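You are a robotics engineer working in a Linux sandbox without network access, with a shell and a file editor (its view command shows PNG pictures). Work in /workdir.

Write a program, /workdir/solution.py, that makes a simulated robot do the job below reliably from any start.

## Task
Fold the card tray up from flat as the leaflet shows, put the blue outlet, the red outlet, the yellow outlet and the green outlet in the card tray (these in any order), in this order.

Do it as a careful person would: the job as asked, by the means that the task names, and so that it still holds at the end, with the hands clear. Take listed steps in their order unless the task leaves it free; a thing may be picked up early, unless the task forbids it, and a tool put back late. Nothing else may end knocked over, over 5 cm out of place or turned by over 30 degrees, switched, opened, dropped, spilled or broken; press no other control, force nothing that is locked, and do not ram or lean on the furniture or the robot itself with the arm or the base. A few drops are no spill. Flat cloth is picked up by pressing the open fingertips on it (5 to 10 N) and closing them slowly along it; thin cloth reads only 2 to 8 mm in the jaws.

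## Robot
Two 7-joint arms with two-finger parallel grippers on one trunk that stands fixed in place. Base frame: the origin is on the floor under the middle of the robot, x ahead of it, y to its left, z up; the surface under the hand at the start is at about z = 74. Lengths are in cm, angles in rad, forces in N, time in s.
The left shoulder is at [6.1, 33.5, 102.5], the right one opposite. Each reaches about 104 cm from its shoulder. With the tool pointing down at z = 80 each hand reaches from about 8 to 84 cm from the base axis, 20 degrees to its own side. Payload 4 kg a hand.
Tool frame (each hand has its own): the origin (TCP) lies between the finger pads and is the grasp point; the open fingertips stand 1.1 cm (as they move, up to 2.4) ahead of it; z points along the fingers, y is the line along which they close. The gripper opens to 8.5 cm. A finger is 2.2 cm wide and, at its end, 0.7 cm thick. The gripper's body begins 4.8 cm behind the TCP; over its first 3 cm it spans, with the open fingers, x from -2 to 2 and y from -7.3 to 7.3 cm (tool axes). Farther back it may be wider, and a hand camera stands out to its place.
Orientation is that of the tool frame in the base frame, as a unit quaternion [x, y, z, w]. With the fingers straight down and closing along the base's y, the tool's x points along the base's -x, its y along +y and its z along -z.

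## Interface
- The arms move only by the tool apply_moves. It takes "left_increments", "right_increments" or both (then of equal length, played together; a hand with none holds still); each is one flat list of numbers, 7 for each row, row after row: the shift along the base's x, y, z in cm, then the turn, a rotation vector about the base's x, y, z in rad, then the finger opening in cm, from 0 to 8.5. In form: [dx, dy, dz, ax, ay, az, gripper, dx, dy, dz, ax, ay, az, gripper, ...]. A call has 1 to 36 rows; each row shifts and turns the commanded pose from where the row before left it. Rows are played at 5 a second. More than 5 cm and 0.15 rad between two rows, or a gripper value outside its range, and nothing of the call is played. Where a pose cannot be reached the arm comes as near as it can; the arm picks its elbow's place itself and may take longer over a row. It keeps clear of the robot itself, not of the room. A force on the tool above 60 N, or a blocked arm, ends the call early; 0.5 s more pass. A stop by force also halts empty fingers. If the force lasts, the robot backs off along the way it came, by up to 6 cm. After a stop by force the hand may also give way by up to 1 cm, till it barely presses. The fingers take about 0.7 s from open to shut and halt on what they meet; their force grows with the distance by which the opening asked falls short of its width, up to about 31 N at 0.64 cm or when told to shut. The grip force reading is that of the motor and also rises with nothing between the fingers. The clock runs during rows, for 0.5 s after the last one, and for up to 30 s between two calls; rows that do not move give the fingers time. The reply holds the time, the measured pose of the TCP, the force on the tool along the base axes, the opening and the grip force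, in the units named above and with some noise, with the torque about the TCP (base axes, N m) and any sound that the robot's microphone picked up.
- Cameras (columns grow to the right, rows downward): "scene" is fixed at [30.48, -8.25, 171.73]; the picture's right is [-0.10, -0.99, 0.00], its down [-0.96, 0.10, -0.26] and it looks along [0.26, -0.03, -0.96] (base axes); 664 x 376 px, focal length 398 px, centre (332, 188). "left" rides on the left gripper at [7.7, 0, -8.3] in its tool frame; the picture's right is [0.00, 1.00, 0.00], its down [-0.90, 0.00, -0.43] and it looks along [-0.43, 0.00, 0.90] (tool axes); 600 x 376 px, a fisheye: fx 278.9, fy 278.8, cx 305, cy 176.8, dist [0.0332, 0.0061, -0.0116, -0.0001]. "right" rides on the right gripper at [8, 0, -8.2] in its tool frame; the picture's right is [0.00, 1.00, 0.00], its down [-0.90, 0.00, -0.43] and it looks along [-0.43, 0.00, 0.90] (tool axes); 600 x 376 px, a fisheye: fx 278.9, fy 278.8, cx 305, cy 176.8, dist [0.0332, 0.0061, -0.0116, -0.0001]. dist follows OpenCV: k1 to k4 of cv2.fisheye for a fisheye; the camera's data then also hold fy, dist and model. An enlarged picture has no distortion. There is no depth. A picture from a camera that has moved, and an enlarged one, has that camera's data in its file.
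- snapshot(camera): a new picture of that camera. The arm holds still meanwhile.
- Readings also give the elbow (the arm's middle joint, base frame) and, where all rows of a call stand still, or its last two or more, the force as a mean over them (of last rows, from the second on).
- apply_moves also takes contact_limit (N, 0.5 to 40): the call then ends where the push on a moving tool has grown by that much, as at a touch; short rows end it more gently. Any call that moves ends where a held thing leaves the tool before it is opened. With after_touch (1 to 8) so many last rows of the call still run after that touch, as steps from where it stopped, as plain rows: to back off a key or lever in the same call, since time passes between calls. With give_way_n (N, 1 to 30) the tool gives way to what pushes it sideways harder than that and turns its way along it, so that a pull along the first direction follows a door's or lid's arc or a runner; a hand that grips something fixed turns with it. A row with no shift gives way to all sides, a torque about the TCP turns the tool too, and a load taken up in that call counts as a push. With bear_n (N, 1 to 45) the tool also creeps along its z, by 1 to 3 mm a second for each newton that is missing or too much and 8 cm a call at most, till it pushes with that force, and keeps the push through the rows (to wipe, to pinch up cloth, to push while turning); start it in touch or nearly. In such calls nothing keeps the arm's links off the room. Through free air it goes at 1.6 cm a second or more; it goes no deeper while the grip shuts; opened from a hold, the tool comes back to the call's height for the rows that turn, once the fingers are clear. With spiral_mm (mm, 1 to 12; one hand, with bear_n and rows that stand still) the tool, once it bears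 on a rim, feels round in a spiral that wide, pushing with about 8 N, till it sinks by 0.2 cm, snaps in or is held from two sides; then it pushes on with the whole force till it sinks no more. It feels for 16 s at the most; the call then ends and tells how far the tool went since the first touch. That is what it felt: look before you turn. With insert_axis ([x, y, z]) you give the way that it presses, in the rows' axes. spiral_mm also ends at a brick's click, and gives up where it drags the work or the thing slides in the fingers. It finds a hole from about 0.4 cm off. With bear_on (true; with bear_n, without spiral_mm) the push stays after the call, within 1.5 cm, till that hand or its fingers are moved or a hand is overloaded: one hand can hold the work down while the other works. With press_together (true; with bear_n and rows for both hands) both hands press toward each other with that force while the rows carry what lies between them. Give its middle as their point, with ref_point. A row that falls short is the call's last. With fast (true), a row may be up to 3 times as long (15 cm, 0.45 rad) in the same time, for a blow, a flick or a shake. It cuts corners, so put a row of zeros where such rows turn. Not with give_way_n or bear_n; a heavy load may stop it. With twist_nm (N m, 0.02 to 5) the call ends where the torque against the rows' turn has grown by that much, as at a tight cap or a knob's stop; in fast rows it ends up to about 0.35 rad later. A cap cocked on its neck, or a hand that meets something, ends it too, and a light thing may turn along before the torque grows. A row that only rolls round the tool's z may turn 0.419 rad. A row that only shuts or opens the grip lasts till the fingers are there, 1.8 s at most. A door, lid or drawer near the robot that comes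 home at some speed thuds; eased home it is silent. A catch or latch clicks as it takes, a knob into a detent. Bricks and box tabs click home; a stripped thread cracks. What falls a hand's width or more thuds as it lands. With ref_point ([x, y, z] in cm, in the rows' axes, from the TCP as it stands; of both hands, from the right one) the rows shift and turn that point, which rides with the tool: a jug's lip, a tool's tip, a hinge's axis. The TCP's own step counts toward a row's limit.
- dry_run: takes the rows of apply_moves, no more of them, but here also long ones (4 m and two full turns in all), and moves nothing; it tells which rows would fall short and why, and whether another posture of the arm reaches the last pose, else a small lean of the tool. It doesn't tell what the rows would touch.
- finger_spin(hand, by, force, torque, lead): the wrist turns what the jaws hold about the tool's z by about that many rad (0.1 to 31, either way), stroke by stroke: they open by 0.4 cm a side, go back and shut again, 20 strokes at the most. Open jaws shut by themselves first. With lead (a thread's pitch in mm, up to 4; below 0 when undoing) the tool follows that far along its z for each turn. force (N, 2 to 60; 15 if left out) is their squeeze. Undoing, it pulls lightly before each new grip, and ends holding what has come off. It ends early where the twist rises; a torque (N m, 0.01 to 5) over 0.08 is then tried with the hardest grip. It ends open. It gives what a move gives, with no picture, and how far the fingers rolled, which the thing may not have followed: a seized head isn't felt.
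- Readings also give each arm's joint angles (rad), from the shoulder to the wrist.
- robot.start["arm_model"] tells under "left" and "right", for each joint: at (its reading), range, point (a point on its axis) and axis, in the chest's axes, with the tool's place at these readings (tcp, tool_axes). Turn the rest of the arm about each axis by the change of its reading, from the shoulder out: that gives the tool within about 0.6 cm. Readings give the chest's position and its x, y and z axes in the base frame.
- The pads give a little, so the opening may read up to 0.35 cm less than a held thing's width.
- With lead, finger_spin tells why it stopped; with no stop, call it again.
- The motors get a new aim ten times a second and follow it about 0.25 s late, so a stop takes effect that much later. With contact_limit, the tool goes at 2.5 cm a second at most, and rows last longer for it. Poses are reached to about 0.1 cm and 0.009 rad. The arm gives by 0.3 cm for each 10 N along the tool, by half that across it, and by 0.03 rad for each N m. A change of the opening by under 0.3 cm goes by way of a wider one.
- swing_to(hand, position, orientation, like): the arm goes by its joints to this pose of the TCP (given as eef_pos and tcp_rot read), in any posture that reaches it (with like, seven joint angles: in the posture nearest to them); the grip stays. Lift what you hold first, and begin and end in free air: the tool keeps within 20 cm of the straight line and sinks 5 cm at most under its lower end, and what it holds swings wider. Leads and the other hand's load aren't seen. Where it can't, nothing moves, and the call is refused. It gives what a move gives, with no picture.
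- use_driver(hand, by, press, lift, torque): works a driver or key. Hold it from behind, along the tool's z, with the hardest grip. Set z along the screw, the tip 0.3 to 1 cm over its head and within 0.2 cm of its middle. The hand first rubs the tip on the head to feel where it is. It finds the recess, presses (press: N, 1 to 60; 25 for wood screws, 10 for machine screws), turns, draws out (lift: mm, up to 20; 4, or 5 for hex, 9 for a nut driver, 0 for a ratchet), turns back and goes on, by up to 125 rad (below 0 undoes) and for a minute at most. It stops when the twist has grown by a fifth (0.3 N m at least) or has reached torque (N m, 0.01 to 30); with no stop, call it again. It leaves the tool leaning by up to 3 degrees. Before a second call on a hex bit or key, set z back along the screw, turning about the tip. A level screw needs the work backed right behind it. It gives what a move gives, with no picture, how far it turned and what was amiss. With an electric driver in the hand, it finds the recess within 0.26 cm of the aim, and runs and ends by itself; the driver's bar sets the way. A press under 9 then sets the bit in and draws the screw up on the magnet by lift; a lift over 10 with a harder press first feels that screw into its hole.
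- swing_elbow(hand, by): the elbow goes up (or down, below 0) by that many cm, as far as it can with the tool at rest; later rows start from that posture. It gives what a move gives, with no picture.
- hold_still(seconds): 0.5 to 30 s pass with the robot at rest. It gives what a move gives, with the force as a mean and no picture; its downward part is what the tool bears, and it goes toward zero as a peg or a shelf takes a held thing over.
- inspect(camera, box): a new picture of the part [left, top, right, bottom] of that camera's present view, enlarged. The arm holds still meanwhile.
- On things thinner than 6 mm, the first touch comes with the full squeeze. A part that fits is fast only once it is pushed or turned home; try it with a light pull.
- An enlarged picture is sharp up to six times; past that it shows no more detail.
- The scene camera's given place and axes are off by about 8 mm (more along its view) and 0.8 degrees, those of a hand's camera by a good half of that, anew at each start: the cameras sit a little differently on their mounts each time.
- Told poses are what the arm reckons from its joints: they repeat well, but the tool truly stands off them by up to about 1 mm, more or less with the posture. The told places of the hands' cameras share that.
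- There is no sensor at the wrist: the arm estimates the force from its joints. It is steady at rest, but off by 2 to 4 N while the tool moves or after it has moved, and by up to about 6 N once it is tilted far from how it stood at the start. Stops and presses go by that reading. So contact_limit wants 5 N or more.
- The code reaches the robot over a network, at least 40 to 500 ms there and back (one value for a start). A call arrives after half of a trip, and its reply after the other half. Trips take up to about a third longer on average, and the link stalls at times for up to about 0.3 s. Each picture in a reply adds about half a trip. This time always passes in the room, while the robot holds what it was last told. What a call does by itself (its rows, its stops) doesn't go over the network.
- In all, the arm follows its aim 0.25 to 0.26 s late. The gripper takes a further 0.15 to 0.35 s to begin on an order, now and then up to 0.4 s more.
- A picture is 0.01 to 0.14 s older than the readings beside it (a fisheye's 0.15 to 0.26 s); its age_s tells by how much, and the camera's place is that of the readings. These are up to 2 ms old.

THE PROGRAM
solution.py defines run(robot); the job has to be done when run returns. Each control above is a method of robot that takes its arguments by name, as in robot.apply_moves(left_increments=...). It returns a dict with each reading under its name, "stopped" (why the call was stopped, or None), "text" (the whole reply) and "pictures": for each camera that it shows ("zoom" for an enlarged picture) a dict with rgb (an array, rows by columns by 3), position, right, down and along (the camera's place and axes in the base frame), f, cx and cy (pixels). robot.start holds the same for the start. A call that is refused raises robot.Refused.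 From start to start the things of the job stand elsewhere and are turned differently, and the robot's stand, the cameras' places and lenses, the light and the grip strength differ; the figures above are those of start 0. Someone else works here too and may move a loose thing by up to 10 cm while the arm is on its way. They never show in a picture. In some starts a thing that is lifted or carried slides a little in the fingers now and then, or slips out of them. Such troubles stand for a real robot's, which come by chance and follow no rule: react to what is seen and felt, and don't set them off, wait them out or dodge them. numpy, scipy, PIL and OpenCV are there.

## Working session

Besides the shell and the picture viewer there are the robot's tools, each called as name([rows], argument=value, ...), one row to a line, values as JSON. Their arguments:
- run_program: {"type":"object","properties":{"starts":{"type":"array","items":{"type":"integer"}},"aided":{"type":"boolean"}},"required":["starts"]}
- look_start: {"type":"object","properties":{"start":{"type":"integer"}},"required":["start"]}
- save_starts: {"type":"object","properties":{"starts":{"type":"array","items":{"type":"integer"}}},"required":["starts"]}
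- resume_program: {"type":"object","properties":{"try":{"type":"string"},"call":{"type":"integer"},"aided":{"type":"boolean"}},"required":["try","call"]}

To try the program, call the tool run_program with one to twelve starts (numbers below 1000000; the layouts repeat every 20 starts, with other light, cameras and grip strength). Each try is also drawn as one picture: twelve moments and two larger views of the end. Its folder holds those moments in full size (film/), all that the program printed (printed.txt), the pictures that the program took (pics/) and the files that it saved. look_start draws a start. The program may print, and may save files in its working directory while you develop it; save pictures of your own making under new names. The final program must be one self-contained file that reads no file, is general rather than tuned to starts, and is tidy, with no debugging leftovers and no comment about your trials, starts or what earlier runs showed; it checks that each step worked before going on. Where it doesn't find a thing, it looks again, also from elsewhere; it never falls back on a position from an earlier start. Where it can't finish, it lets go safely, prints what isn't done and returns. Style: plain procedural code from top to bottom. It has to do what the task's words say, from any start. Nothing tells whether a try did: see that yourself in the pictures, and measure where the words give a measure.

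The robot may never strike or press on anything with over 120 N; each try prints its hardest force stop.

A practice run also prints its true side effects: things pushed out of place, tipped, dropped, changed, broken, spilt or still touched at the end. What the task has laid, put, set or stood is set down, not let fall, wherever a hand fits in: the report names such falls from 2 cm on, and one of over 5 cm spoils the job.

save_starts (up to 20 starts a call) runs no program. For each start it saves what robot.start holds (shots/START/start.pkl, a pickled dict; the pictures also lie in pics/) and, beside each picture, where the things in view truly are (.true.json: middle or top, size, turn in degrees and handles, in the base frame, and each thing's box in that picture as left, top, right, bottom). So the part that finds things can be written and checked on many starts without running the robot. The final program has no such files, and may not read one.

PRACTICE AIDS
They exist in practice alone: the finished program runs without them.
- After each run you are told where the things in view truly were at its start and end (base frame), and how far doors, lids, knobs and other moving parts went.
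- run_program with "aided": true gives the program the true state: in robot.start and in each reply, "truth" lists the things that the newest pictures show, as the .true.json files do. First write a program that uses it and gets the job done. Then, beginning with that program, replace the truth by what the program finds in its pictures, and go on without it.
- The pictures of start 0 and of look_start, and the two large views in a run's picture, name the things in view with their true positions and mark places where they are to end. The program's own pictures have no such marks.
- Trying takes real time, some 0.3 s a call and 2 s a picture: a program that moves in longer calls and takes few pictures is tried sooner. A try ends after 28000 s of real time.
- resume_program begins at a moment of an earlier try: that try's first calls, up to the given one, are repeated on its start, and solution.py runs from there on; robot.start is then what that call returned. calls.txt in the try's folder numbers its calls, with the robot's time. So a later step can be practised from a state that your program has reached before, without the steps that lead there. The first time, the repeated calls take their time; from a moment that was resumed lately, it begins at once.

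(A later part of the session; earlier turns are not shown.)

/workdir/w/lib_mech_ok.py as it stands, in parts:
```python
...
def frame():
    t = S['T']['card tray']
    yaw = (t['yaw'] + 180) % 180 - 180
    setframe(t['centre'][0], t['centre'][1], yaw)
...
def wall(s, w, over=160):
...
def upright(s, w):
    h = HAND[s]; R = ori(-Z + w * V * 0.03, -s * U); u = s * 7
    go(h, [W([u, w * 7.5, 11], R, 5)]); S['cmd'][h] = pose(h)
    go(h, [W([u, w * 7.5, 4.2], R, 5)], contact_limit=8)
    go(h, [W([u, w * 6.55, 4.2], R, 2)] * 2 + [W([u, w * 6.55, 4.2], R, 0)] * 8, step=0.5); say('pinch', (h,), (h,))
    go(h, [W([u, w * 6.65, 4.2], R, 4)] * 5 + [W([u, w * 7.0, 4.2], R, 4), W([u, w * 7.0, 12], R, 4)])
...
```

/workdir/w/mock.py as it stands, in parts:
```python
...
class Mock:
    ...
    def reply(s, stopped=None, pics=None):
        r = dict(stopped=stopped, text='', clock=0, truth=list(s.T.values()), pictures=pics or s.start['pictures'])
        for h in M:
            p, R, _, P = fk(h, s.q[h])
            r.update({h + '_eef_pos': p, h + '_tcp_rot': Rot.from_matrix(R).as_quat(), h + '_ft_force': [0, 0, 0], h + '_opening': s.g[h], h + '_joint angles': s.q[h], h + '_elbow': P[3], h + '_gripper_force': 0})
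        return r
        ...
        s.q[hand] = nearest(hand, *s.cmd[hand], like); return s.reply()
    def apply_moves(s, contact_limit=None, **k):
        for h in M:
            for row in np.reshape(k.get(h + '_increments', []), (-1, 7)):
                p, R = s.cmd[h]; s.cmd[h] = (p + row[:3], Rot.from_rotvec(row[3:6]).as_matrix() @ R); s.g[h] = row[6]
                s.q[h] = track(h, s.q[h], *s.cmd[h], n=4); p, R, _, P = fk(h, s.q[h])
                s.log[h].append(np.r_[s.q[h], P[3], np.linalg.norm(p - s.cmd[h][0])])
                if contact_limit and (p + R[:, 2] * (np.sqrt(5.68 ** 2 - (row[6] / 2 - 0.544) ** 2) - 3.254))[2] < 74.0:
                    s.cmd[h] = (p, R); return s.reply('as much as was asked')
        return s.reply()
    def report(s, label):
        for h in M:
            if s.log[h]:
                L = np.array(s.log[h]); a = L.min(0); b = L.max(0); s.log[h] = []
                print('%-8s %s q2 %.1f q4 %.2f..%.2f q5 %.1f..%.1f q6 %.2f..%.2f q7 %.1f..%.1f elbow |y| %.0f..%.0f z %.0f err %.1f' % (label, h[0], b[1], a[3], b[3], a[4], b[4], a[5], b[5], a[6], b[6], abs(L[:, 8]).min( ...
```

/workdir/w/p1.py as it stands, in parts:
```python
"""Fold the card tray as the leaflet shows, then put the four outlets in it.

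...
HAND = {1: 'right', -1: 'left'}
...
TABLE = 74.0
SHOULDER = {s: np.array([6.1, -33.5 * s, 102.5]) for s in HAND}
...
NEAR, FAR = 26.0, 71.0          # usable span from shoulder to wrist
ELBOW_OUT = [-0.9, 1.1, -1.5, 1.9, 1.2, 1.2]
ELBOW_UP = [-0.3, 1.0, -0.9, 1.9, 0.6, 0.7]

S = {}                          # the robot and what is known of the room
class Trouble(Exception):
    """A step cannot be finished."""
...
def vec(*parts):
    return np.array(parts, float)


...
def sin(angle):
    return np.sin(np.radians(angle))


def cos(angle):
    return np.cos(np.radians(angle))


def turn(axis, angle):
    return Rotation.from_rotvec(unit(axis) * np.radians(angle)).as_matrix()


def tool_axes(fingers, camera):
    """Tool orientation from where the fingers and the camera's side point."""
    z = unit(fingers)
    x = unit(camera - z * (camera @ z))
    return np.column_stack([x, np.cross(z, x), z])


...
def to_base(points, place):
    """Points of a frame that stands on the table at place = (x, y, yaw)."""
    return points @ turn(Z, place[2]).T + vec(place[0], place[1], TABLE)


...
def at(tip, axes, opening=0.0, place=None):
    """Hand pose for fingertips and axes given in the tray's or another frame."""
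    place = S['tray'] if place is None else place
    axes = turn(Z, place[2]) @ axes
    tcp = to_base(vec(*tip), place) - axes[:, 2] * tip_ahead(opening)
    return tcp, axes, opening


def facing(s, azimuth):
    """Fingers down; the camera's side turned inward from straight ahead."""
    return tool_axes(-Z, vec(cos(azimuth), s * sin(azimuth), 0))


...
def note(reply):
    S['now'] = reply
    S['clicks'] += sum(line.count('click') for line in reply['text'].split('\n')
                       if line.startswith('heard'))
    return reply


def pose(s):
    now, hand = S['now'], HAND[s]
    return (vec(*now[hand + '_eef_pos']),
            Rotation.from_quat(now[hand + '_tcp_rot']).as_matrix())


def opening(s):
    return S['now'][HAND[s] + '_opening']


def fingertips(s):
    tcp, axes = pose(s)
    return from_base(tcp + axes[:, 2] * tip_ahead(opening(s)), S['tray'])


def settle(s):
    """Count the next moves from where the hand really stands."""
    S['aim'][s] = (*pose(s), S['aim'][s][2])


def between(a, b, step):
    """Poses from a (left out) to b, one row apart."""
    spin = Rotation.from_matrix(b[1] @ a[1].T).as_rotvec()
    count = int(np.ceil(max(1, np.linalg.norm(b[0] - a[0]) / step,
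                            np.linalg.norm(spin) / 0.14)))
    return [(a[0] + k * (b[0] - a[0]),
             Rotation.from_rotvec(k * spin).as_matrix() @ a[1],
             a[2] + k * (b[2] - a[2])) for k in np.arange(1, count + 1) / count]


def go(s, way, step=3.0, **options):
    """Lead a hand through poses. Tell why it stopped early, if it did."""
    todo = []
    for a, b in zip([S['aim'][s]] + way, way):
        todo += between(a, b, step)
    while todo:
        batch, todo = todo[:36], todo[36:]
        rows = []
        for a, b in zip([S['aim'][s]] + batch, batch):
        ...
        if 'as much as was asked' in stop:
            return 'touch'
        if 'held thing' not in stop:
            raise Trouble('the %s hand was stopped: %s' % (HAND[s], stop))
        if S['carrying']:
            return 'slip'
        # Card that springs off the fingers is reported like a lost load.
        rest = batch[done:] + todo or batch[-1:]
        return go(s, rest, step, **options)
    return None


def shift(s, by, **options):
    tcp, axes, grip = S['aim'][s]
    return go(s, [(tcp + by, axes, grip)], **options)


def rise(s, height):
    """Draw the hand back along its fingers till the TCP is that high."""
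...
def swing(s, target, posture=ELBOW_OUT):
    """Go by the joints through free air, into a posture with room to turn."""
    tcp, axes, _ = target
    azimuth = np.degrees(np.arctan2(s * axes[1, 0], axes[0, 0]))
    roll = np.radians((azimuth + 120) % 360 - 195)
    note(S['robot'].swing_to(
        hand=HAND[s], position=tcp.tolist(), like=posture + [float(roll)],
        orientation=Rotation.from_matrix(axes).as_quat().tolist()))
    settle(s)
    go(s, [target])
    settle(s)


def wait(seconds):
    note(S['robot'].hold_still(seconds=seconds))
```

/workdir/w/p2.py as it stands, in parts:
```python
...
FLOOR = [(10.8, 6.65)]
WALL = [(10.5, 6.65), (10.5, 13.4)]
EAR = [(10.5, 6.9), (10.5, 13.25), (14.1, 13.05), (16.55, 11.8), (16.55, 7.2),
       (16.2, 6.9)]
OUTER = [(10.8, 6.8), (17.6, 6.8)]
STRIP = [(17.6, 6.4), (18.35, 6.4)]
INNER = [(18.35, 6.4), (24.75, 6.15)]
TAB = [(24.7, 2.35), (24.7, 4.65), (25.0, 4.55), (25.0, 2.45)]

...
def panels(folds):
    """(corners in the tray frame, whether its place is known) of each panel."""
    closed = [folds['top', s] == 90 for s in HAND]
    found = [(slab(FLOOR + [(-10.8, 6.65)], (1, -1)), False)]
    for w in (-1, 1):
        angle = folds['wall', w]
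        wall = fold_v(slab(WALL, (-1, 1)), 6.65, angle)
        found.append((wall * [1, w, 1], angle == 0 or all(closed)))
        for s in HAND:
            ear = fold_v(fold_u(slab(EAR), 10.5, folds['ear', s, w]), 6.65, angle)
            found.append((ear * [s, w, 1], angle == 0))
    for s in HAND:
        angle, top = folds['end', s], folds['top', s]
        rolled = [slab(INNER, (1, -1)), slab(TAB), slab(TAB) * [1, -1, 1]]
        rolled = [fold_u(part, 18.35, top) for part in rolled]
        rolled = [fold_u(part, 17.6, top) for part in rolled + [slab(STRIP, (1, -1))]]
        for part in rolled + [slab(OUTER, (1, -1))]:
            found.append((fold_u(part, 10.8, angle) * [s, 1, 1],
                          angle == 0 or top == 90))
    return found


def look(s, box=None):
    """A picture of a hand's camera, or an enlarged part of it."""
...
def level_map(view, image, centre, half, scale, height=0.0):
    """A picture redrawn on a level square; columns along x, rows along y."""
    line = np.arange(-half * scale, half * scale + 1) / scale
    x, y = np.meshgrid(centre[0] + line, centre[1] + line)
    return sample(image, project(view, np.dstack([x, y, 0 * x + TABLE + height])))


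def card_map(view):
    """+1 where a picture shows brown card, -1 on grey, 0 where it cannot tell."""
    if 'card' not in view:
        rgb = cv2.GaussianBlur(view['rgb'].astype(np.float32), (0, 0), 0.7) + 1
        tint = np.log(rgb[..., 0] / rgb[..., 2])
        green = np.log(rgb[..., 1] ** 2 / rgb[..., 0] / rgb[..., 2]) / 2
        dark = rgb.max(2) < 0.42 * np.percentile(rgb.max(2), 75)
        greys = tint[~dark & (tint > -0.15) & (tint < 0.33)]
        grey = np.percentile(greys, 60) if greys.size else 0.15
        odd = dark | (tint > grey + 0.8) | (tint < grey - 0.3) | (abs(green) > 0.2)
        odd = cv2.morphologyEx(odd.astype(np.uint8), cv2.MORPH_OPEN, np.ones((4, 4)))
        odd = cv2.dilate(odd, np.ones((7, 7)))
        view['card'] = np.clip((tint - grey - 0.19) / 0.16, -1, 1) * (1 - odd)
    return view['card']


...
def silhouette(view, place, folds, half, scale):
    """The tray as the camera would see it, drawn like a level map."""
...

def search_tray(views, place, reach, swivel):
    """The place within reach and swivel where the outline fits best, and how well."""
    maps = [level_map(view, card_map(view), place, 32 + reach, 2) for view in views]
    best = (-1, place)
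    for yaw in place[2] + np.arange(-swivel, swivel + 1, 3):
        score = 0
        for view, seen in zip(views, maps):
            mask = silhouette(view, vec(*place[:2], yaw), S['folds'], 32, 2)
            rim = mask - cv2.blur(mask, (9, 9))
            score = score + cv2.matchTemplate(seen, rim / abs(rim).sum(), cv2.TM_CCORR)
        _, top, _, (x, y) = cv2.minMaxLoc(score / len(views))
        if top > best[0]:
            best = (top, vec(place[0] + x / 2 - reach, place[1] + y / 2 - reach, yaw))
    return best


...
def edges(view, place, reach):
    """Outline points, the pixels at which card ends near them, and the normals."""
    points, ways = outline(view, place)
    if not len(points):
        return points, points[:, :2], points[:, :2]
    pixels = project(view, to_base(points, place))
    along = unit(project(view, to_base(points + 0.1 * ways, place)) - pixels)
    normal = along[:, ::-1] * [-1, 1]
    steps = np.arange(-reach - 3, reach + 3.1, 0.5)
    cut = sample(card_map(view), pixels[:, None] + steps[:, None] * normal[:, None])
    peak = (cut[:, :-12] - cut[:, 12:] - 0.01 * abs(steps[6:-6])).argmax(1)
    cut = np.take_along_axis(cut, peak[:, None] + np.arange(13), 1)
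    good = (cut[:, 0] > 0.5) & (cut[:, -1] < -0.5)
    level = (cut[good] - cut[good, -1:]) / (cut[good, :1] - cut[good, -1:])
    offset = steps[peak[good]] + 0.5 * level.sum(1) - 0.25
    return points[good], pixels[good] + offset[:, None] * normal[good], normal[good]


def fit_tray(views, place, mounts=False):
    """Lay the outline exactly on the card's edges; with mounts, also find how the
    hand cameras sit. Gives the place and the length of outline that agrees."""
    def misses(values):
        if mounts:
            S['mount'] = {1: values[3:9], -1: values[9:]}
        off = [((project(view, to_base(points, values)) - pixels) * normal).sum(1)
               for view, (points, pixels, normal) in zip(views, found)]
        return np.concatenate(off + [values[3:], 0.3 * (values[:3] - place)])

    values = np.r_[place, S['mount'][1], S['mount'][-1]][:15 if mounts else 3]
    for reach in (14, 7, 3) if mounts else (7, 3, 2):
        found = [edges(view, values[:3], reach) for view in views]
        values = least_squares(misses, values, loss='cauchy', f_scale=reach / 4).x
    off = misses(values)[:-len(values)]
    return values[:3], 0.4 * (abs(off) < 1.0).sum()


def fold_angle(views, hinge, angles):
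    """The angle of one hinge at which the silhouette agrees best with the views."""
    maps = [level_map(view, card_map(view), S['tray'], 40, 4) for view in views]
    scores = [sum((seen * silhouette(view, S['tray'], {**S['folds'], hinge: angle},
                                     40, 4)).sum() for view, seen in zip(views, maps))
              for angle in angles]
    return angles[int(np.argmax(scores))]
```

```bash
cd /workdir/w; python3 - <<'E'
s=open('p2.py').read()
s=s.replace("(10.5, 13.4)]","(10.5, 13.43)]").replace("(14.1, 13.05), (16.55, 11.8), (16.55, 7.2),\n       (16.2, 6.9)]","(14.1, 13.03), (16.75, 11.68), (16.75, 7.25),\n       (16.4, 6.9)]")
s=s.replace("[(17.6, 6.4), (18.35, 6.4)]","[(17.6, 6.37), (18.35, 6.37)]").replace("[(18.35, 6.4), (24.75, 6.15)]","[(18.35, 6.37), (24.92, 6.1)]").replace("[(24.7, 2.35), (24.7, 4.65), (25.0, 4.55), (25.0, 2.45)]","[(24.9, 2.35), (24.9, 4.65), (25.15, 4.55), (25.15, 2.45)]")
s=s.replace("    closed = [folds['top', s] == 90 for s in HAND]\n","    locked = any(folds['top', s] == 90 for s in HAND)\n").replace("angle == 0 or all(closed)","angle == 0 or locked")
s=s.replace("""        view['card'] = np.clip((tint - grey - 0.19) / 0.16, -1, 1) * (1 - odd)
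""","""        view['card'] = np.clip((tint - grey - 0.17) / 0.19, -1.3, 1.3) * (1 - odd)
""")
s=s.replace("good = (cut[:, 0] > 0.5) & (cut[:, -1] < -0.5)","good = (cut[:, 0] > 0.4) & (cut[:, -1] < -0.4)")
s=s.replace("else (7, 3, 2)","else (10, 4, 2)")
s=s.replace("""    off = misses(values)[:-len(values)]
    return values[:3], 0.4 * (abs(off) < 1.0).sum()
""","""    agree = abs(misses(values)[:-len(values)]) < 1.5
    normals = np.vstack([normal for _, _, normal in found])[agree]
    return values[:3], 0.4 * np.linalg.eigvalsh(normals.T @ normals)[0]
""").replace("""hand cameras sit. Gives the place and the length of outline that agrees.\"\"\"""","""hand cameras sit. Gives the place and the length of edge that bears it out in
    the least certain direction.\"\"\"""")
s=s.replace("def fold_angle(views, hinge, angles):","def fold_angle(view, hinge, angles):").replace("agrees best with the views.","agrees best with a view.")
a=s.index("    maps = [level_map(view, card_map(view), S['tray'], 40, 4)"); b=s.index("    return angles[int")
s=s[:a]+"""    seen = level_map(view, card_map(view), S['tray'], 40, 4)
    scores = [(seen * silhouette(view, S['tray'], {**S['folds'], hinge: angle}, 40, 4))
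              .sum() for angle in angles]
"""+s[b:]
open('p2.py','w').write(s)
s=open('p1.py').read()
s=s.replace("1.9, 1.2, 1.2]","1.9, 1.2, 1.2, -1.3]").replace("1.9, 0.6, 0.7]","1.9, 0.6, 0.7, -0.8]")
s=s.replace("""    roll = np.radians((azimuth + 120) % 360 - 195)
""","""    roll = posture[6] + np.radians((azimuth + 120) % 360 - 120)
""").replace("like=posture + [float(roll)]","like=posture[:6] + [float(roll)]")
s=s.replace("def between(a, b, step):","def between(a, b, step, twist):").replace("np.linalg.norm(spin) / 0.14","np.linalg.norm(spin) / twist").replace("def go(s, way, step=3.0, **options):","def go(s, way, step=3.0, twist=0.14, **options):").replace("between(a, b, step)\n","between(a, b, step, twist)\n").replace("go(s, rest, step, **options)","go(s, rest, step, twist, **options)")
s=s.replace('''def shift(s''','''def glide(s, way, limit=10):
    """Move where the way should be free, and give up at any touch."""
    if go(s, way, step=0.5, contact_limit=limit):
        raise Trouble('the %s hand met something on its way' % HAND[s])


def shift(s''')
open('p1.py','w').write(s)
E
cat > p3.py <<'E'
# -------------------------------------------------------- finding the tray

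def overview(s, height=17):
    """Where a hand waits; its camera then sees its end of the tray from inside."""
    return at((20 * s, 0, height), tool_axes(-Z, -s * U), 8.5)


def withdraw(s):
    rise(s, 17)
    swing(s, overview(s))


def find_tray(s):
    """Update the tray's place from a hand's overview, or else from higher up."""
    for height in (17, 27):
        go(s, [overview(s, height)])
        view = look(s)
        place = search_tray([view], S['tray'], 13, 36)[1]
        place = search_tray([view], place, 3, 6)[1]
        place, proof = fit_tray([view], place)
        if proof > 5:
            moved = np.linalg.norm((place - S['tray']) * [1, 1, 0.3])
            S['tray'] = place
            if moved < 3:
                return view
    raise Trouble('the tray is not where the %s hand looks' % HAND[s])


def survey():
    """Look over the table from high up for the tray and the outlets."""
    for x, y in ((48, 20), (38, 14), (58, 28)):
        for s in HAND:
            swing(s, (vec(x, -s * y, 108), facing(s, 180), 8.5))
        views = [look(s) for s in HAND]
        score, place = search_tray(views, vec(48, 0, -90), 40, 90)
        if score > 0.15:
            S['tray'] = search_tray(views, place, 4, 6)[1]
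            for view in views:
                note_outlets(view)
            if len(S['outlets']) == len(HUES):
                break
    if S['tray'] is None:
        raise Trouble('the tray is nowhere to be seen')


def calibrate():
    """Learn how the hand cameras sit, from views of the flat blank."""
    for s in HAND:
        swing(s, overview(s))
    views = []
    for s in HAND:
        for camera, height in ((V, 9), (V, 22), (-s * U, 17), (-V, 22), (-V, 9)):
            go(s, [at((18 * s, 0, height), tool_axes(-Z, camera), 8.5)])
            views.append(look(s))
        withdraw(s)
    S['mount'] = {s: np.zeros(6) for s in HAND}
    place = fit_tray(views, search_tray(views, S['tray'], 4, 6)[1], mounts=True)[0]
    for view in views:
        alone, proof = fit_tray([view], place)
        if proof < 3 or np.linalg.norm(alone[:2] - place[:2]) > 0.6:
            S['mount'] = {s: np.zeros(6) for s in HAND}
            raise Trouble('the views of the blank do not agree')
    S['tray'] = place
    # The table is known to reach as far as what lies on it.
    corners = to_base(np.vstack([part for part, _ in panels(S['folds'])]), place)
    S['table'] = np.vstack([corners[:, :2], *S['outlets'].values()]).min(0)


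# ------------------------------------------------------------- making room

# For a job at the right end, in the tray frame: where the wrist of the working
# hand goes, where that of the pinning hand stands, and the patch of table
# (u from, to, v from, to) that the fingers need.
NEEDS = {
    'front wall': ([(6, -15.5, 33), (-1, -14.5, 33), (0, -2.5, 35)],
                   (-14, 3, 32), (0, 12, -17, -13)),
    'back wall': ([(6, 15.5, 33), (-1, 14.5, 33), (0, 2.5, 35)],
                  (-14, -3, 32), (0, 12, 13, 17.5)),
    'ears': ([(15, -18, 34), (17, -12, 34), (19, -3, 34), (15, 18, 42)],
             (-16.5, 0, 31), (11, 19, -13, 13)),
    'end': ([(27, 2.5, 33), (26, 9, 33), (34, 0, 42), (9, 0, 35), (16, -8, 36)],
            (-16.5, 0, 31), (24, 29, -4, 9)),
}


def gap_to_outlets(patches, places):
    """Least distance between the outlets and patches of the tray frame."""
    gap = np.full(len(places), 99.0)
    for x, y in S['outlets'].values():
        spot = (x + 1j * y - places @ [1, 1j, 0]) / np.exp(1j * np.radians(places[:, 2]))
        for u0, u1, v0, v1 in patches:
            nearest = np.clip(spot.real, u0, u1) + 1j * np.clip(spot.imag, v0, v1)
            gap = np.minimum(gap, abs(spot - nearest) - 3.8)
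    return gap


def footprint():
    return [(part[:, 0].min(), part[:, 0].max(), part[:, 1].min(), part[:, 1].max())
            for part, _ in panels(S['folds'])]


def leeway(job, s, places):
    """By how many cm each place of the tray suits a job (below 0: it does not)."""
    def spots(points):
        flat = np.array(points)[:, :2] @ [1, 1j]
        return (places @ [1, 1j, 0])[:, None] + np.outer(
            np.exp(1j * np.radians(places[:, 2])), flat)

    worker, pinner, (u0, u1, v0, v1) = NEEDS[job]
    u0, u1 = sorted((s * u0, s * u1))
    spare = [gap_to_outlets(footprint() + [(u0, u1, v0, v1)], places) - 0.5]
    for hand, wrists in ((s, worker), (-s, [pinner])):
        wrists = np.array(wrists) * [s, 1, 1]
        span = np.hypot(abs(spots(wrists) - SHOULDER[hand] @ [1, 1j, 0]),
                        TABLE + wrists[:, 2] - SHOULDER[hand][2])
        spare += [span.min(1) - NEAR, FAR - span.max(1)]
    if job == 'front wall':
        return np.min(spare, 0)
    corners = np.vstack([part for part, _ in panels(S['folds'])])
    lying = spots(corners[corners[:, 2] < 0.35])
    fingers = spots([(u0, v0), (u0, v1), (u1, v0), (u1, v1)])
    spare += [lying.real.min(1) - S['table'][0] - 1,
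              np.hstack([lying, fingers]).imag.min(1) - S['table'][1] - 1]
    if S['outlets']:        # the leaflet stands behind the row of outlets
        row = np.median([x for x, _ in S['outlets'].values()])
        spare.append(row - fingers.real.max(1))
    if job != 'back wall':
        spare.append((20 - abs(places[:, 2] + 90)) / 5)
    return np.min(spare, 0)


def best_place(jobs):
    """A place near by that suits the first job, and the later ones if it can."""
    here = S['tray']
    x, y, yaw = np.meshgrid(here[0] + np.arange(-15, 15.1, 0.5),
                            here[1] + np.arange(-20, 21), np.arange(-105, -74, 5))
    places = np.column_stack([x.ravel(), y.ravel(), yaw.ravel()])
    free = gap_to_outlets(footprint(), here[None])
    way = np.min([gap_to_outlets(footprint(), here + k * (places - here))
                  for k in (0.15, 0.3, 0.5, 0.75)], 0)
    worth = 4 * np.minimum(leeway(*jobs[0], places), 1.2)
    worth += 2 * np.minimum(way, np.minimum(free, 0.5))
    for job in jobs[1:]:
        worth += 0.5 * np.clip(leeway(*job, places), -0.5, 1)
    worth -= 0.03 * np.linalg.norm((places - here) * [1, 1, 0.3], axis=1)
    return places[worth.argmax()]


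def pinch_wall(s, u, w, axes):
    """Take a long wall between the fingers, which sets it upright."""
    go(s, [at((u, 7.5 * w, 17), axes, 5), at((u, 7.5 * w, 10), axes, 5)])
    settle(s)
    glide(s, [at((u, 7.5 * w, 4.2), axes, 5)])
    go(s, [at((u, 6.6 * w, 4.2), axes, 2)] * 2
       + [at((u, 6.6 * w, 4.2), axes, 0)] * 8, step=0.5)
    if not 0.1 < opening(s) < 0.6:
        raise Trouble('the long wall is not between the fingers')


def release_wall(s, u, w, axes):
    go(s, [at((u, 6.65 * w, 4.2), axes, 4)] * 5
       + [at((u, 7.1 * w, 4.2), axes, 4), at((u, 7.1 * w, 17), axes, 4)])


def make_room(jobs):
    """Unless the tray lies well for the next job, slide it by its front wall."""
    if leeway(*jobs[0], S['tray'][None])[0] > 0:
        return
    s = 1 if S['tray'][1] > 0 else -1
    find_tray(s)
    goal = best_place(jobs)
    if leeway(*jobs[0], goal[None])[0] < leeway(*jobs[0], S['tray'][None])[0] + 0.5:
        return
    axes = tool_axes(-Z, -s * U)
    go(-s, [at((-30 * s, 0, 22), tool_axes(-Z, s * U), 8.5)])
    pinch_wall(s, 0, -1, axes)
    start = at((0, -6.65, 4.4), axes)
    S['tray'] = goal
    go(s, [start, at((0, -6.65, 4.4), axes), at((0, -6.65, 4.2), axes)],
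       step=1, twist=0.05)
    release_wall(s, 0, -1, axes)
    withdraw(s)
    withdraw(-s)
    find_tray(s)
    if np.linalg.norm((S['tray'] - goal) * [1, 1, 0.3]) > 1.5:
        raise Trouble('the tray did not follow the hand')


# ----------------------------------------------------------------- folding

def pin(s, spot, axes, posture):
    """Press the floor to the table with the hand opposite to side s."""
    find_tray(s)
    place = S['tray']
    swing(-s, at((*spot, 17), axes), posture)
    go(-s, [at((*spot, 9), axes)])
    glide(-s, [at((*spot, 2), axes)])
    if not go(-s, [at((*spot, -1), axes)], step=0.3, contact_limit=6):
        raise Trouble('the pinning hand felt no floor')
    note(S['robot'].apply_moves(**{HAND[-s] + '_increments': [0] * 21}, bear_n=40,
                                bear_on=True, insert_axis=[0, 0, -1]))
    settle(-s)
    find_tray(s)
    if (np.linalg.norm((S['tray'] - place) * [1, 1, 0.2]) > 0.8
            or fingertips(-s)[2] > 1.3):
        raise Trouble('the floor is not pinned at the right spot')


def pin_inside(s):
    """Pin with the hand turned lengthwise, so that it fits between closed walls."""
    pin(s, (-4 * s, 0), tool_axes(vec(s * sin(22), 0, -cos(22)), -s * U), ELBOW_UP)


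def get_under(s, hinge, out, across, camera, length, squeeze):
    """Bring a finger under the edge of a panel that lies flat.

    One finger presses against the edge and lifts it by friction while the hand
    rolls so that the other one stays low; then the hand turns the low finger in
    under the edge. Gives a function for poses of that finger, and the roll."""
    span, up = 4.7, 1.15
    roll = np.degrees(np.arcsin((up - 0.2) / span))
    table = 0

    def finger(reach, height, yaw, tilt, lifter=0):
        spin = turn(np.cross(out, across), yaw) @ turn(np.cross(across, Z), tilt)
        face = spin @ (across * span * (lifter - 0.5) - 1.1 * out)
        spot = hinge + out * reach + Z * (table + height) + across * span * lifter
        return at(spot - face, spin @ tool_axes(-Z, camera), span - 0.7)

    go(s, [finger(length + 1.1, height, 5, 0, 1) for height in (17, 8)])
    settle(s)
    glide(s, [finger(length + 1.1, 0.8, 5, 0, 1)])
    if go(s, [finger(length + 1.1, -0.4, 5, 0, 1)], step=0.2, contact_limit=6):
        table = fingertips(s)[2] + 0.03
    go(s, [finger(length + 1.1, 0, 5, 0, 1), finger(length - squeeze, 0, 5, 0, 1)],
       step=0.3)
    go(s, [finger(np.sqrt(length ** 2 - (up * k) ** 2) - squeeze, up * k, 5,
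                  roll * (k - 0.15) / 0.85, 1) for k in (0.15, 0.5, 1)], step=0.15)
    reach = np.sqrt(length ** 2 - up ** 2) - squeeze
    go(s, [finger(reach, up, 0, roll, 1), finger(reach, 0.2, -5, roll)],
       step=0.15, twist=0.03)
    return finger, roll


def fold_wall(s, w, squeeze):
    """Raise a long wall and bend it far over, so that it stays upright."""
    def push(angle):
        return finger(5.3 * cos(angle) + 0.15 * sin(angle),
                      0.15 + 5.3 * sin(angle) - 0.15 * cos(angle),
                      0, np.interp(angle, [80, 120], [0, 10]))

    pin(s, (-2.5 * s, -3 * w), tool_axes(vec(s * sin(20), 0, -cos(20)), V), ELBOW_OUT)
    swing(s, at((14 * s, 8 * w, 17), tool_axes(-Z, V), 4))
    finger, roll = get_under(s, vec(3.5 * s, 6.65 * w, 0), w * V, s * U, V, 6.78, squeeze)
    S['folds']['wall', w] = 88
    way = [finger(6.75 * cos(a) + 0.15 * sin(a) - np.interp(a, [30, 60], [0.5, 0.25]),
                  6.75 * sin(a) - 0.95, np.interp(a, [30, 60], [-5, 0]),
                  np.interp(a, [20, 60], [roll, 0]))
           for a in (15, 20, 25, 30, 40, 50, 60)]
    go(s, way + [push(a) for a in np.linspace(80, 160, 8)], step=0.4)
    wait(8)
    go(s, [push(a) for a in np.linspace(160, 60, 7)], step=1.5)
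    withdraw(s)
    angle = fold_angle(find_tray(s), ('wall', w), range(110, -1, -2))
    S['folds']['wall', w] = angle if angle > 8 else 0
    for side in HAND:
        S['folds']['ear', side, w] = -14 if angle > 8 else 0
    if angle < 76:
        raise Trouble('the long wall stands at only %d degrees' % angle)


def fold_ear(s, w):
    """Sweep an ear inward with the shut fingertips, low down, and hold it bent."""
    tips = np.array([(x, y * k, z) for x in (-1.1, 1.1) for k in (-1, 1)
                     for y, z in ((0.7, 0), (1.2, -0.6))])

    def push(angle, clear=0, height=1.5):
        radius = np.interp(angle, [45, 70, 115, 140], [4.5, 3.6, 3.6, 4.3])
        along = vec(s * cos(angle), -w * sin(angle), 0)
        behind = vec(s * sin(angle), w * cos(angle), 0)
        back = vec(s * sin(min(angle, 120)), w * cos(min(angle, 120)), 0)
        axes = tool_axes(-Z * cos(12) - back * sin(12), -back)
        offset = 0.15 + clear + max(tips @ axes.T @ behind)
        return at(vec(10.5 * s, 6.85 * w, height) + along * radius + behind * offset, axes)

    swing(s, push(0, 3.2, 17))
    go(s, [push(0, 3.2, 9)])
    settle(s)
    glide(s, [push(0, 3.2, 6), push(0, 2.6)])
    S['folds']['ear', s, w] = 85
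    go(s, [push(a) for a in np.linspace(0, 151, 16)], step=0.8)
    wait(6)
    go(s, [push(a) for a in np.linspace(151, 70, 7)] + [push(70, 0, 17)], step=1.5)


def fold_ears(s):
    pin_inside(s)
    for w in (-1, 1):
        if S['folds']['ear', s, w] < 20:
            fold_ear(s, w)
    withdraw(s)
    view = find_tray(s)
    for w in (-1, 1):
        S['folds']['ear', s, w] = fold_angle(view, ('ear', s, w), [85, 10, 0, -15])
    if min(S['folds']['ear', s, w] for w in (-1, 1)) < 20:
        raise Trouble('an ear still stands out')


def raise_end(s, squeeze):
    """Lift the end flap by its tip and stand it up against the ears."""
    finger, roll = get_under(s, vec(18.2 * s, 4.7, 0), s * U, -V, -s * U, 6.72, squeeze)
    way = []
    for a in (4, 7, 10, 15, 20, 30, 40, 50, 62, 75, 90):
        bend = min(0.7 * a, 14)
        along, last = np.interp(a, [62, 75], [6.4, 4.6]), a + 2 * bend
        reach = (6.8 * cos(a) + 0.75 * cos(a + bend) + along * cos(last)
                 + 0.15 * sin(last) - np.interp(a, [4, 15], [7.8, 7.5]))
        height = (6.8 * sin(a) + 0.75 * sin(a + bend) + along * sin(last)
                  - np.interp(a, [10, 50, 62, 75], [1, 1.8, 1.8, 0]))
        way.append(finger(reach, height, np.interp(a, [20, 50], [-5, 0]),
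                          np.interp(a, [10, 50], [roll, 0])))
    go(s, way[:3], step=0.3)
    go(s, way[3:7], step=0.5)
    go(s, way[7:], step=0.7)
    go(s, way[:-6:-1], step=1.5)
    shift(s, turn(Z, S['tray'][2]) @ vec(3 * s, 0, 0))
    rise(s, 19)
    go(s, [overview(s)])
    S['folds']['top', s] = 24
    S['folds']['end', s] = fold_angle(look(s), ('end', s), range(0, 75, 4))
    if S['folds']['end', s] < 25:
        S['folds']['end', s] = S['folds']['top', s] = 0
        raise Trouble('the end flap did not come up')


def roll_end(s):
    """Roll the inner wall over the ears, squeeze it home and press its tabs in."""
    def inner(u, height, gap, tilt):
        spot = (s * (u + gap / 2 * cos(tilt)), 0, height - gap / 2 * sin(tilt))
        return at(spot, tool_axes(vec(-s * sin(tilt), 0, -cos(tilt)), V), gap)

    go(s, [inner(24, 19, 6, 12), inner(24, 9, 6, 12)])
    settle(s)
    go(s, [inner(u, z, 6, 12) for u, z in ((19, 9.3), (15, 10.7), (12, 11.2))]
       + [inner(10.9 - 4.2 * cos(a), 7.3 + 4.2 * sin(a), 6, 12)
          for a in (75, 60, 45, 30)], step=0.7)
    go(s, [inner(6.3, 8.3, 6, 8), inner(6.0, 7.25, 5.6, 4), inner(6.1, 5.75, 5.1, 0),
           inner(6.8, 3.9, 4.3, 0), inner(7.9, 2.4, 3.1, 0)], step=0.3)
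    go(s, [inner(8.9, 2.0, 2.1, 0)], step=0.2)
    for height in np.arange(2.2, 3.3, 0.25):
        go(s, [inner(10.45, height, 0, 0)] * 6)
        if opening(s) < 1.15:
            break
    thickness = opening(s)
    go(s, [inner(10.45, 1.9, 0, 0)], step=0.15)
    go(s, [inner(8.95, 1.9, 3, 0)] * 4)
    rise(s, 14)
    if thickness > 1.15:
        raise Trouble('the inner wall does not close on the ears')
    axes = tool_axes(-Z, -s * U)
    go(s, [at((10.45 * s, 0, 10), axes)])
    settle(s)
    if not go(s, [at((10.45 * s, 0, 6.3), axes)], step=0.2, contact_limit=8):
        raise Trouble('the end wall is not under the fingers')
    shift(s, -0.4 * Z, step=0.2)


def close_end(s, squeeze):
    if S['folds']['top', s] == 0:
        pin_inside(s)
    if S['folds']['top', -s] != 90:
        for w in (-1, 1):
            axes = tool_axes(vec(-s * sin(15), 0.03 * w, -cos(15)), -s * U)
            pinch_wall(s, 6.5 * s, w, axes)
            release_wall(s, 6.5 * s, w, axes)
            S['folds']['wall', w] = 88
        withdraw(s)
        find_tray(s)
    raise_end(s, squeeze)
    clicks = S['clicks']
    roll_end(s)
    withdraw(s)
    S['folds'].update({('end', s): 90, ('top', s): 90, ('wall', -1): 90, ('wall', 1): 90})
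    angle = fold_angle(find_tray(s), ('end', s), range(90, 30, -4))
    if angle < 80 or S['clicks'] < clicks + 2:
        raise Trouble('the tabs are not in their slots')


def fold_tray():
    front = max(HAND, key=lambda s: leeway('front wall', s, S['tray'][None])[0])
    jobs = [('front wall', front), ('back wall', front),
            ('ears', 1), ('ears', -1), ('end', 1), ('end', -1)]
    while jobs:
        job, s = jobs[0]
        if job != 'front wall':
            make_room(jobs)
        if job == 'ears':
            fold_ears(s)
        elif job == 'end':
            close_end(s, 0.67)
        else:
            fold_wall(s, 1 if job == 'back wall' else -1, 0.6)
        withdraw(-s)
        jobs.pop(0)


E
cat > p4.py <<'E'
HUES = {'blue': 233, 'red': 3, 'yellow': 43, 'green': 130}


def note_outlets(view):
    """Record where the outlets' lids lie in a view."""
    hsv = cv2.cvtColor(cv2.GaussianBlur(view['rgb'].astype(np.float32) / 255, (0, 0), 0.7),
                       cv2.COLOR_RGB2HSV)
    return {}


def begin(robot):
    S.update(robot=robot, now=robot.start, clicks=0, carrying=False, tray=None,
             outlets={}, mount={s: np.zeros(6) for s in HAND})
    S['aim'] = {s: (*pose(s), 8.5) for s in HAND}
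    S['folds'] = {(part, s): 0 for part in ('wall', 'end', 'top') for s in HAND}
    S['folds'].update({('ear', s, w): 0 for s in HAND for w in HAND})
E
cat > t7.py <<'E'
# planner + kinematics on all layouts with a perfect world
from mock import *
import sys
src=''.join(open(f'/workdir/w/p{i}.py').read() for i in (1,2,3,4))
def trial(n,verbose=False):
    G={}; exec(src,G); S=G['S']; r=Mock(n); T=r.T
    t=T['card tray']; G['begin'](r); S['tray']=np.array([*t['centre'][:2],(t['yaw']+180)%180-180])
    S['outlets']={c:np.array(T[c+' outlet']['centre'][:2]) for c in G['HUES']}
    G['look']=lambda s,box=None:dict(s=s); G['search_tray']=lambda v,p,*a:(1,S['tray']); G['fit_tray']=lambda v,p,mounts=False:(p,50)
    G['fold_angle']=lambda v,h,a:{'wall':88,'ear':85,'end':90 if a[0]==90 else 50}[h[0]]
    G['opening']=lambda s:0.3 if r.g[G['HAND'][s]]<0.1 else r.g[G['HAND'][s]]
    go0=G['go']
    def go(s,way,*a,**k):
        x=go0(s,way,*a,**k)
        if k.get('contact_limit')==8: S['clicks']+=2; return 'touch'
        return x
    G['go']=go; log=[]; mr=G['make_room']
    def make_room(jobs):
        a=S['tray']; mr(jobs); l=G['leeway'](*jobs[0],S['tray'][None])[0]
        if S['tray'] is not a and np.any(S['tray']!=a): log.append('%s%+d->(%.1f,%.0f,%.0f)'%(jobs[0][0][:3],jobs[0][1],*S['tray']))
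        if l<0: log.append('!%.1f'%l)
        if verbose: r.report(str(jobs[0]))
    G['make_room']=make_room
    p0=S['tray']; f=[G['leeway']('front wall',s,p0[None])[0] for s in (1,-1)]
    try: G['calibrate'](); G['fold_tray']()
    except G['Trouble'] as e: log.append('TROUBLE '+str(e))
    L={h:np.array(r.log[h]) for h in M if r.log[h]}; A=np.vstack(list(L.values()))
    print(n,p0.round(0),'front %.1f'%max(f),*log,'| q2 %.1f q4 %.2f..%.2f |q5| %.1f q6 %.2f..%.2f q7 %.1f..%.1f err %.1f'%(A[:,1].max(),A[:,3].min(),A[:,3].max(),abs(A[:,4]).max(),A[:,5].min(),A[:,5].max(),A[:,6].min(),A[:,6].max(),A[:,10].max()))
for n in map(int,sys.argv[1:]): trial(n,len(sys.argv)==2)
E
sed -i 's/r = dict(stopped=stopped, text=/r = dict(stopped=stopped and "row 99 "+stopped, text=/' mock.py
(python3 t7.py 0 1 2 3 4 5 6 7 8 9 > /tmp/a.txt 2>&1 &  python3 t7.py 10 11 12 13 14 15 16 17 18 19 > /tmp/b.txt 2>&1; wait); cat /tmp/a.txt /tmp/b.txt
```

```text
0 [ 49.  -6. -57.] front -2.1 bac+1->(47.2,1,-75) | q2 1.4 q4 0.56..2.30 |q5| 1.6 q6 0.22..1.96 q7 -2.9..2.7 err 0.0
1 [ 41.  14. -77.] front 4.4 bac+1->(39.9,17,-95) ear-1->(47.9,18,-100) | q2 1.5 q4 0.66..2.39 |q5| 1.6 q6 0.42..1.91 q7 -3.0..2.7 err 0.0
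2 [ 44.   2. -97.] front -0.3 bac+1->(39.9,16,-90) TROUBLE the right hand fell short of its aim | q2 1.4 q4 0.03..2.28 |q5| 1.5 q6 0.32..2.01 q7 -2.4..2.0 err 15.9
3 [ 43.   2. -69.] front -1.3 bac+1->(41.7,8,-75) ear-1->(45.7,26,-100) | q2 1.5 q4 0.35..2.39 |q5| 1.7 q6 0.02..1.91 q7 -3.1..2.8 err 0.0
4 [ 38.   2. -70.] front 0.6 bac+1->(38.0,8,-90) ear-1->(43.0,28,-105) | q2 1.5 q4 0.30..2.39 |q5| 1.7 q6 0.16..1.86 q7 -3.1..2.8 err 0.0
5 [ 40.  -9. -72.] front 3.0 bac-1->(43.4,1,-85) | q2 1.4 q4 1.00..2.43 |q5| 1.6 q6 0.25..1.85 q7 -2.7..2.3 err 0.0
6 [  46.   19. -106.] front -0.5 bac+1->(42.7,15,-100) ear-1->(47.2,22,-100) | q2 1.5 q4 0.68..2.39 |q5| 1.6 q6 0.51..1.89 q7 -3.1..2.8 err 0.0
7 [ 59.   8. -93.] front -1.1 bac+1->(51.7,7,-90) !-2.3 ear+1->(58.2,10,-105) !-0.3 ear-1->(55.7,16,-90) | q2 1.5 q4 0.03..2.24 |q5| 1.6 q6 0.72..1.99 q7 -2.5..2.8 err 1.8
8 [ 39.   3. -58.] front -0.3 bac+1->(37.6,10,-90) ear-1->(44.6,5,-75) !-0.3 end+1->(41.1,11,-80) | q2 1.4 q4 1.01..2.46 |q5| 1.8 q6 0.12..1.81 q7 -2.7..2.3 err 0.0
9 [ 40.  -1. -98.] front 5.7 bac+1->(44.6,7,-105) | q2 1.4 q4 0.91..2.42 |q5| 1.6 q6 0.18..1.88 q7 -3.1..2.6 err 0.0
10 [ 40.  -6. -74.] front 0.1 bac+1->(35.9,-4,-85) ear+1->(38.4,3,-95) ear-1->(37.4,-3,-80) end+1->(37.4,0,-80) | q2 1.4 q4 1.35..2.44 |q5| 1.6 q6 -0.03..1.84 q7 -3.0..2.1 err 0.0
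11 [ 42.  -4. -56.] front 1.6 bac+1->(40.1,3,-75) ear-1->(48.1,6,-80) | q2 1.4 q4 0.94..2.41 |q5| 1.7 q6 -0.04..1.85 q7 -3.0..2.5 err 0.0
12 [ 48. -12. -88.] front 0.8 bac+1->(45.9,-3,-90) | q2 1.4 q4 0.93..2.41 |q5| 1.6 q6 0.40..1.86 q7 -2.6..2.3 err 0.0
13 [ 38.  -1. -96.] front 3.2 bac+1->(36.4,6,-95) ear-1->(45.9,26,-100) | q2 1.5 q4 0.37..2.39 |q5| 1.6 q6 0.19..1.88 q7 -3.1..2.8 err 0.0
14 [  46.   -6. -118.] front -0.5 bac+1->(42.4,-0,-105) | q2 1.4 q4 0.90..2.40 |q5| 1.6 q6 0.06..1.87 q7 -3.0..2.5 err 0.0
15 [ 43.  -4. -87.] front -1.4 bac+1->(41.8,2,-90) ear-1->(42.8,-0,-90) end+1->(42.8,2,-90) | q2 1.4 q4 1.05..2.41 |q5| 1.6 q6 0.27..1.83 q7 -2.7..2.2 err 0.0
16 [  43.  -10. -117.] front 0.3 bac+1->(42.7,-2,-105) | q2 1.4 q4 0.84..2.42 |q5| 1.6 q6 0.06..1.88 q7 -3.0..2.5 err 0.0
17 [ 43.   4. -69.] front -1.0 bac+1->(38.8,10,-90) ear-1->(45.8,26,-100) | q2 1.5 q4 0.34..2.39 |q5| 1.6 q6 0.21..1.88 q7 -3.1..2.8 err 0.0
18 [ 43.  20. -95.] front -1.6 bac+1->(39.1,16,-90) TROUBLE the right hand fell short of its aim | q2 1.5 q4 0.03..2.31 |q5| 1.5 q6 0.31..1.99 q7 -2.4..2.2 err 14.0
19 [ 37.   7. -66.] front 4.7 bac-1->(38.8,14,-95) ear-1->(45.3,27,-100) | q2 1.5 q4 0.24..2.39 |q5| 1.6 q6 0.35..1.88 q7 -3.1..2.8 err 0.0
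```

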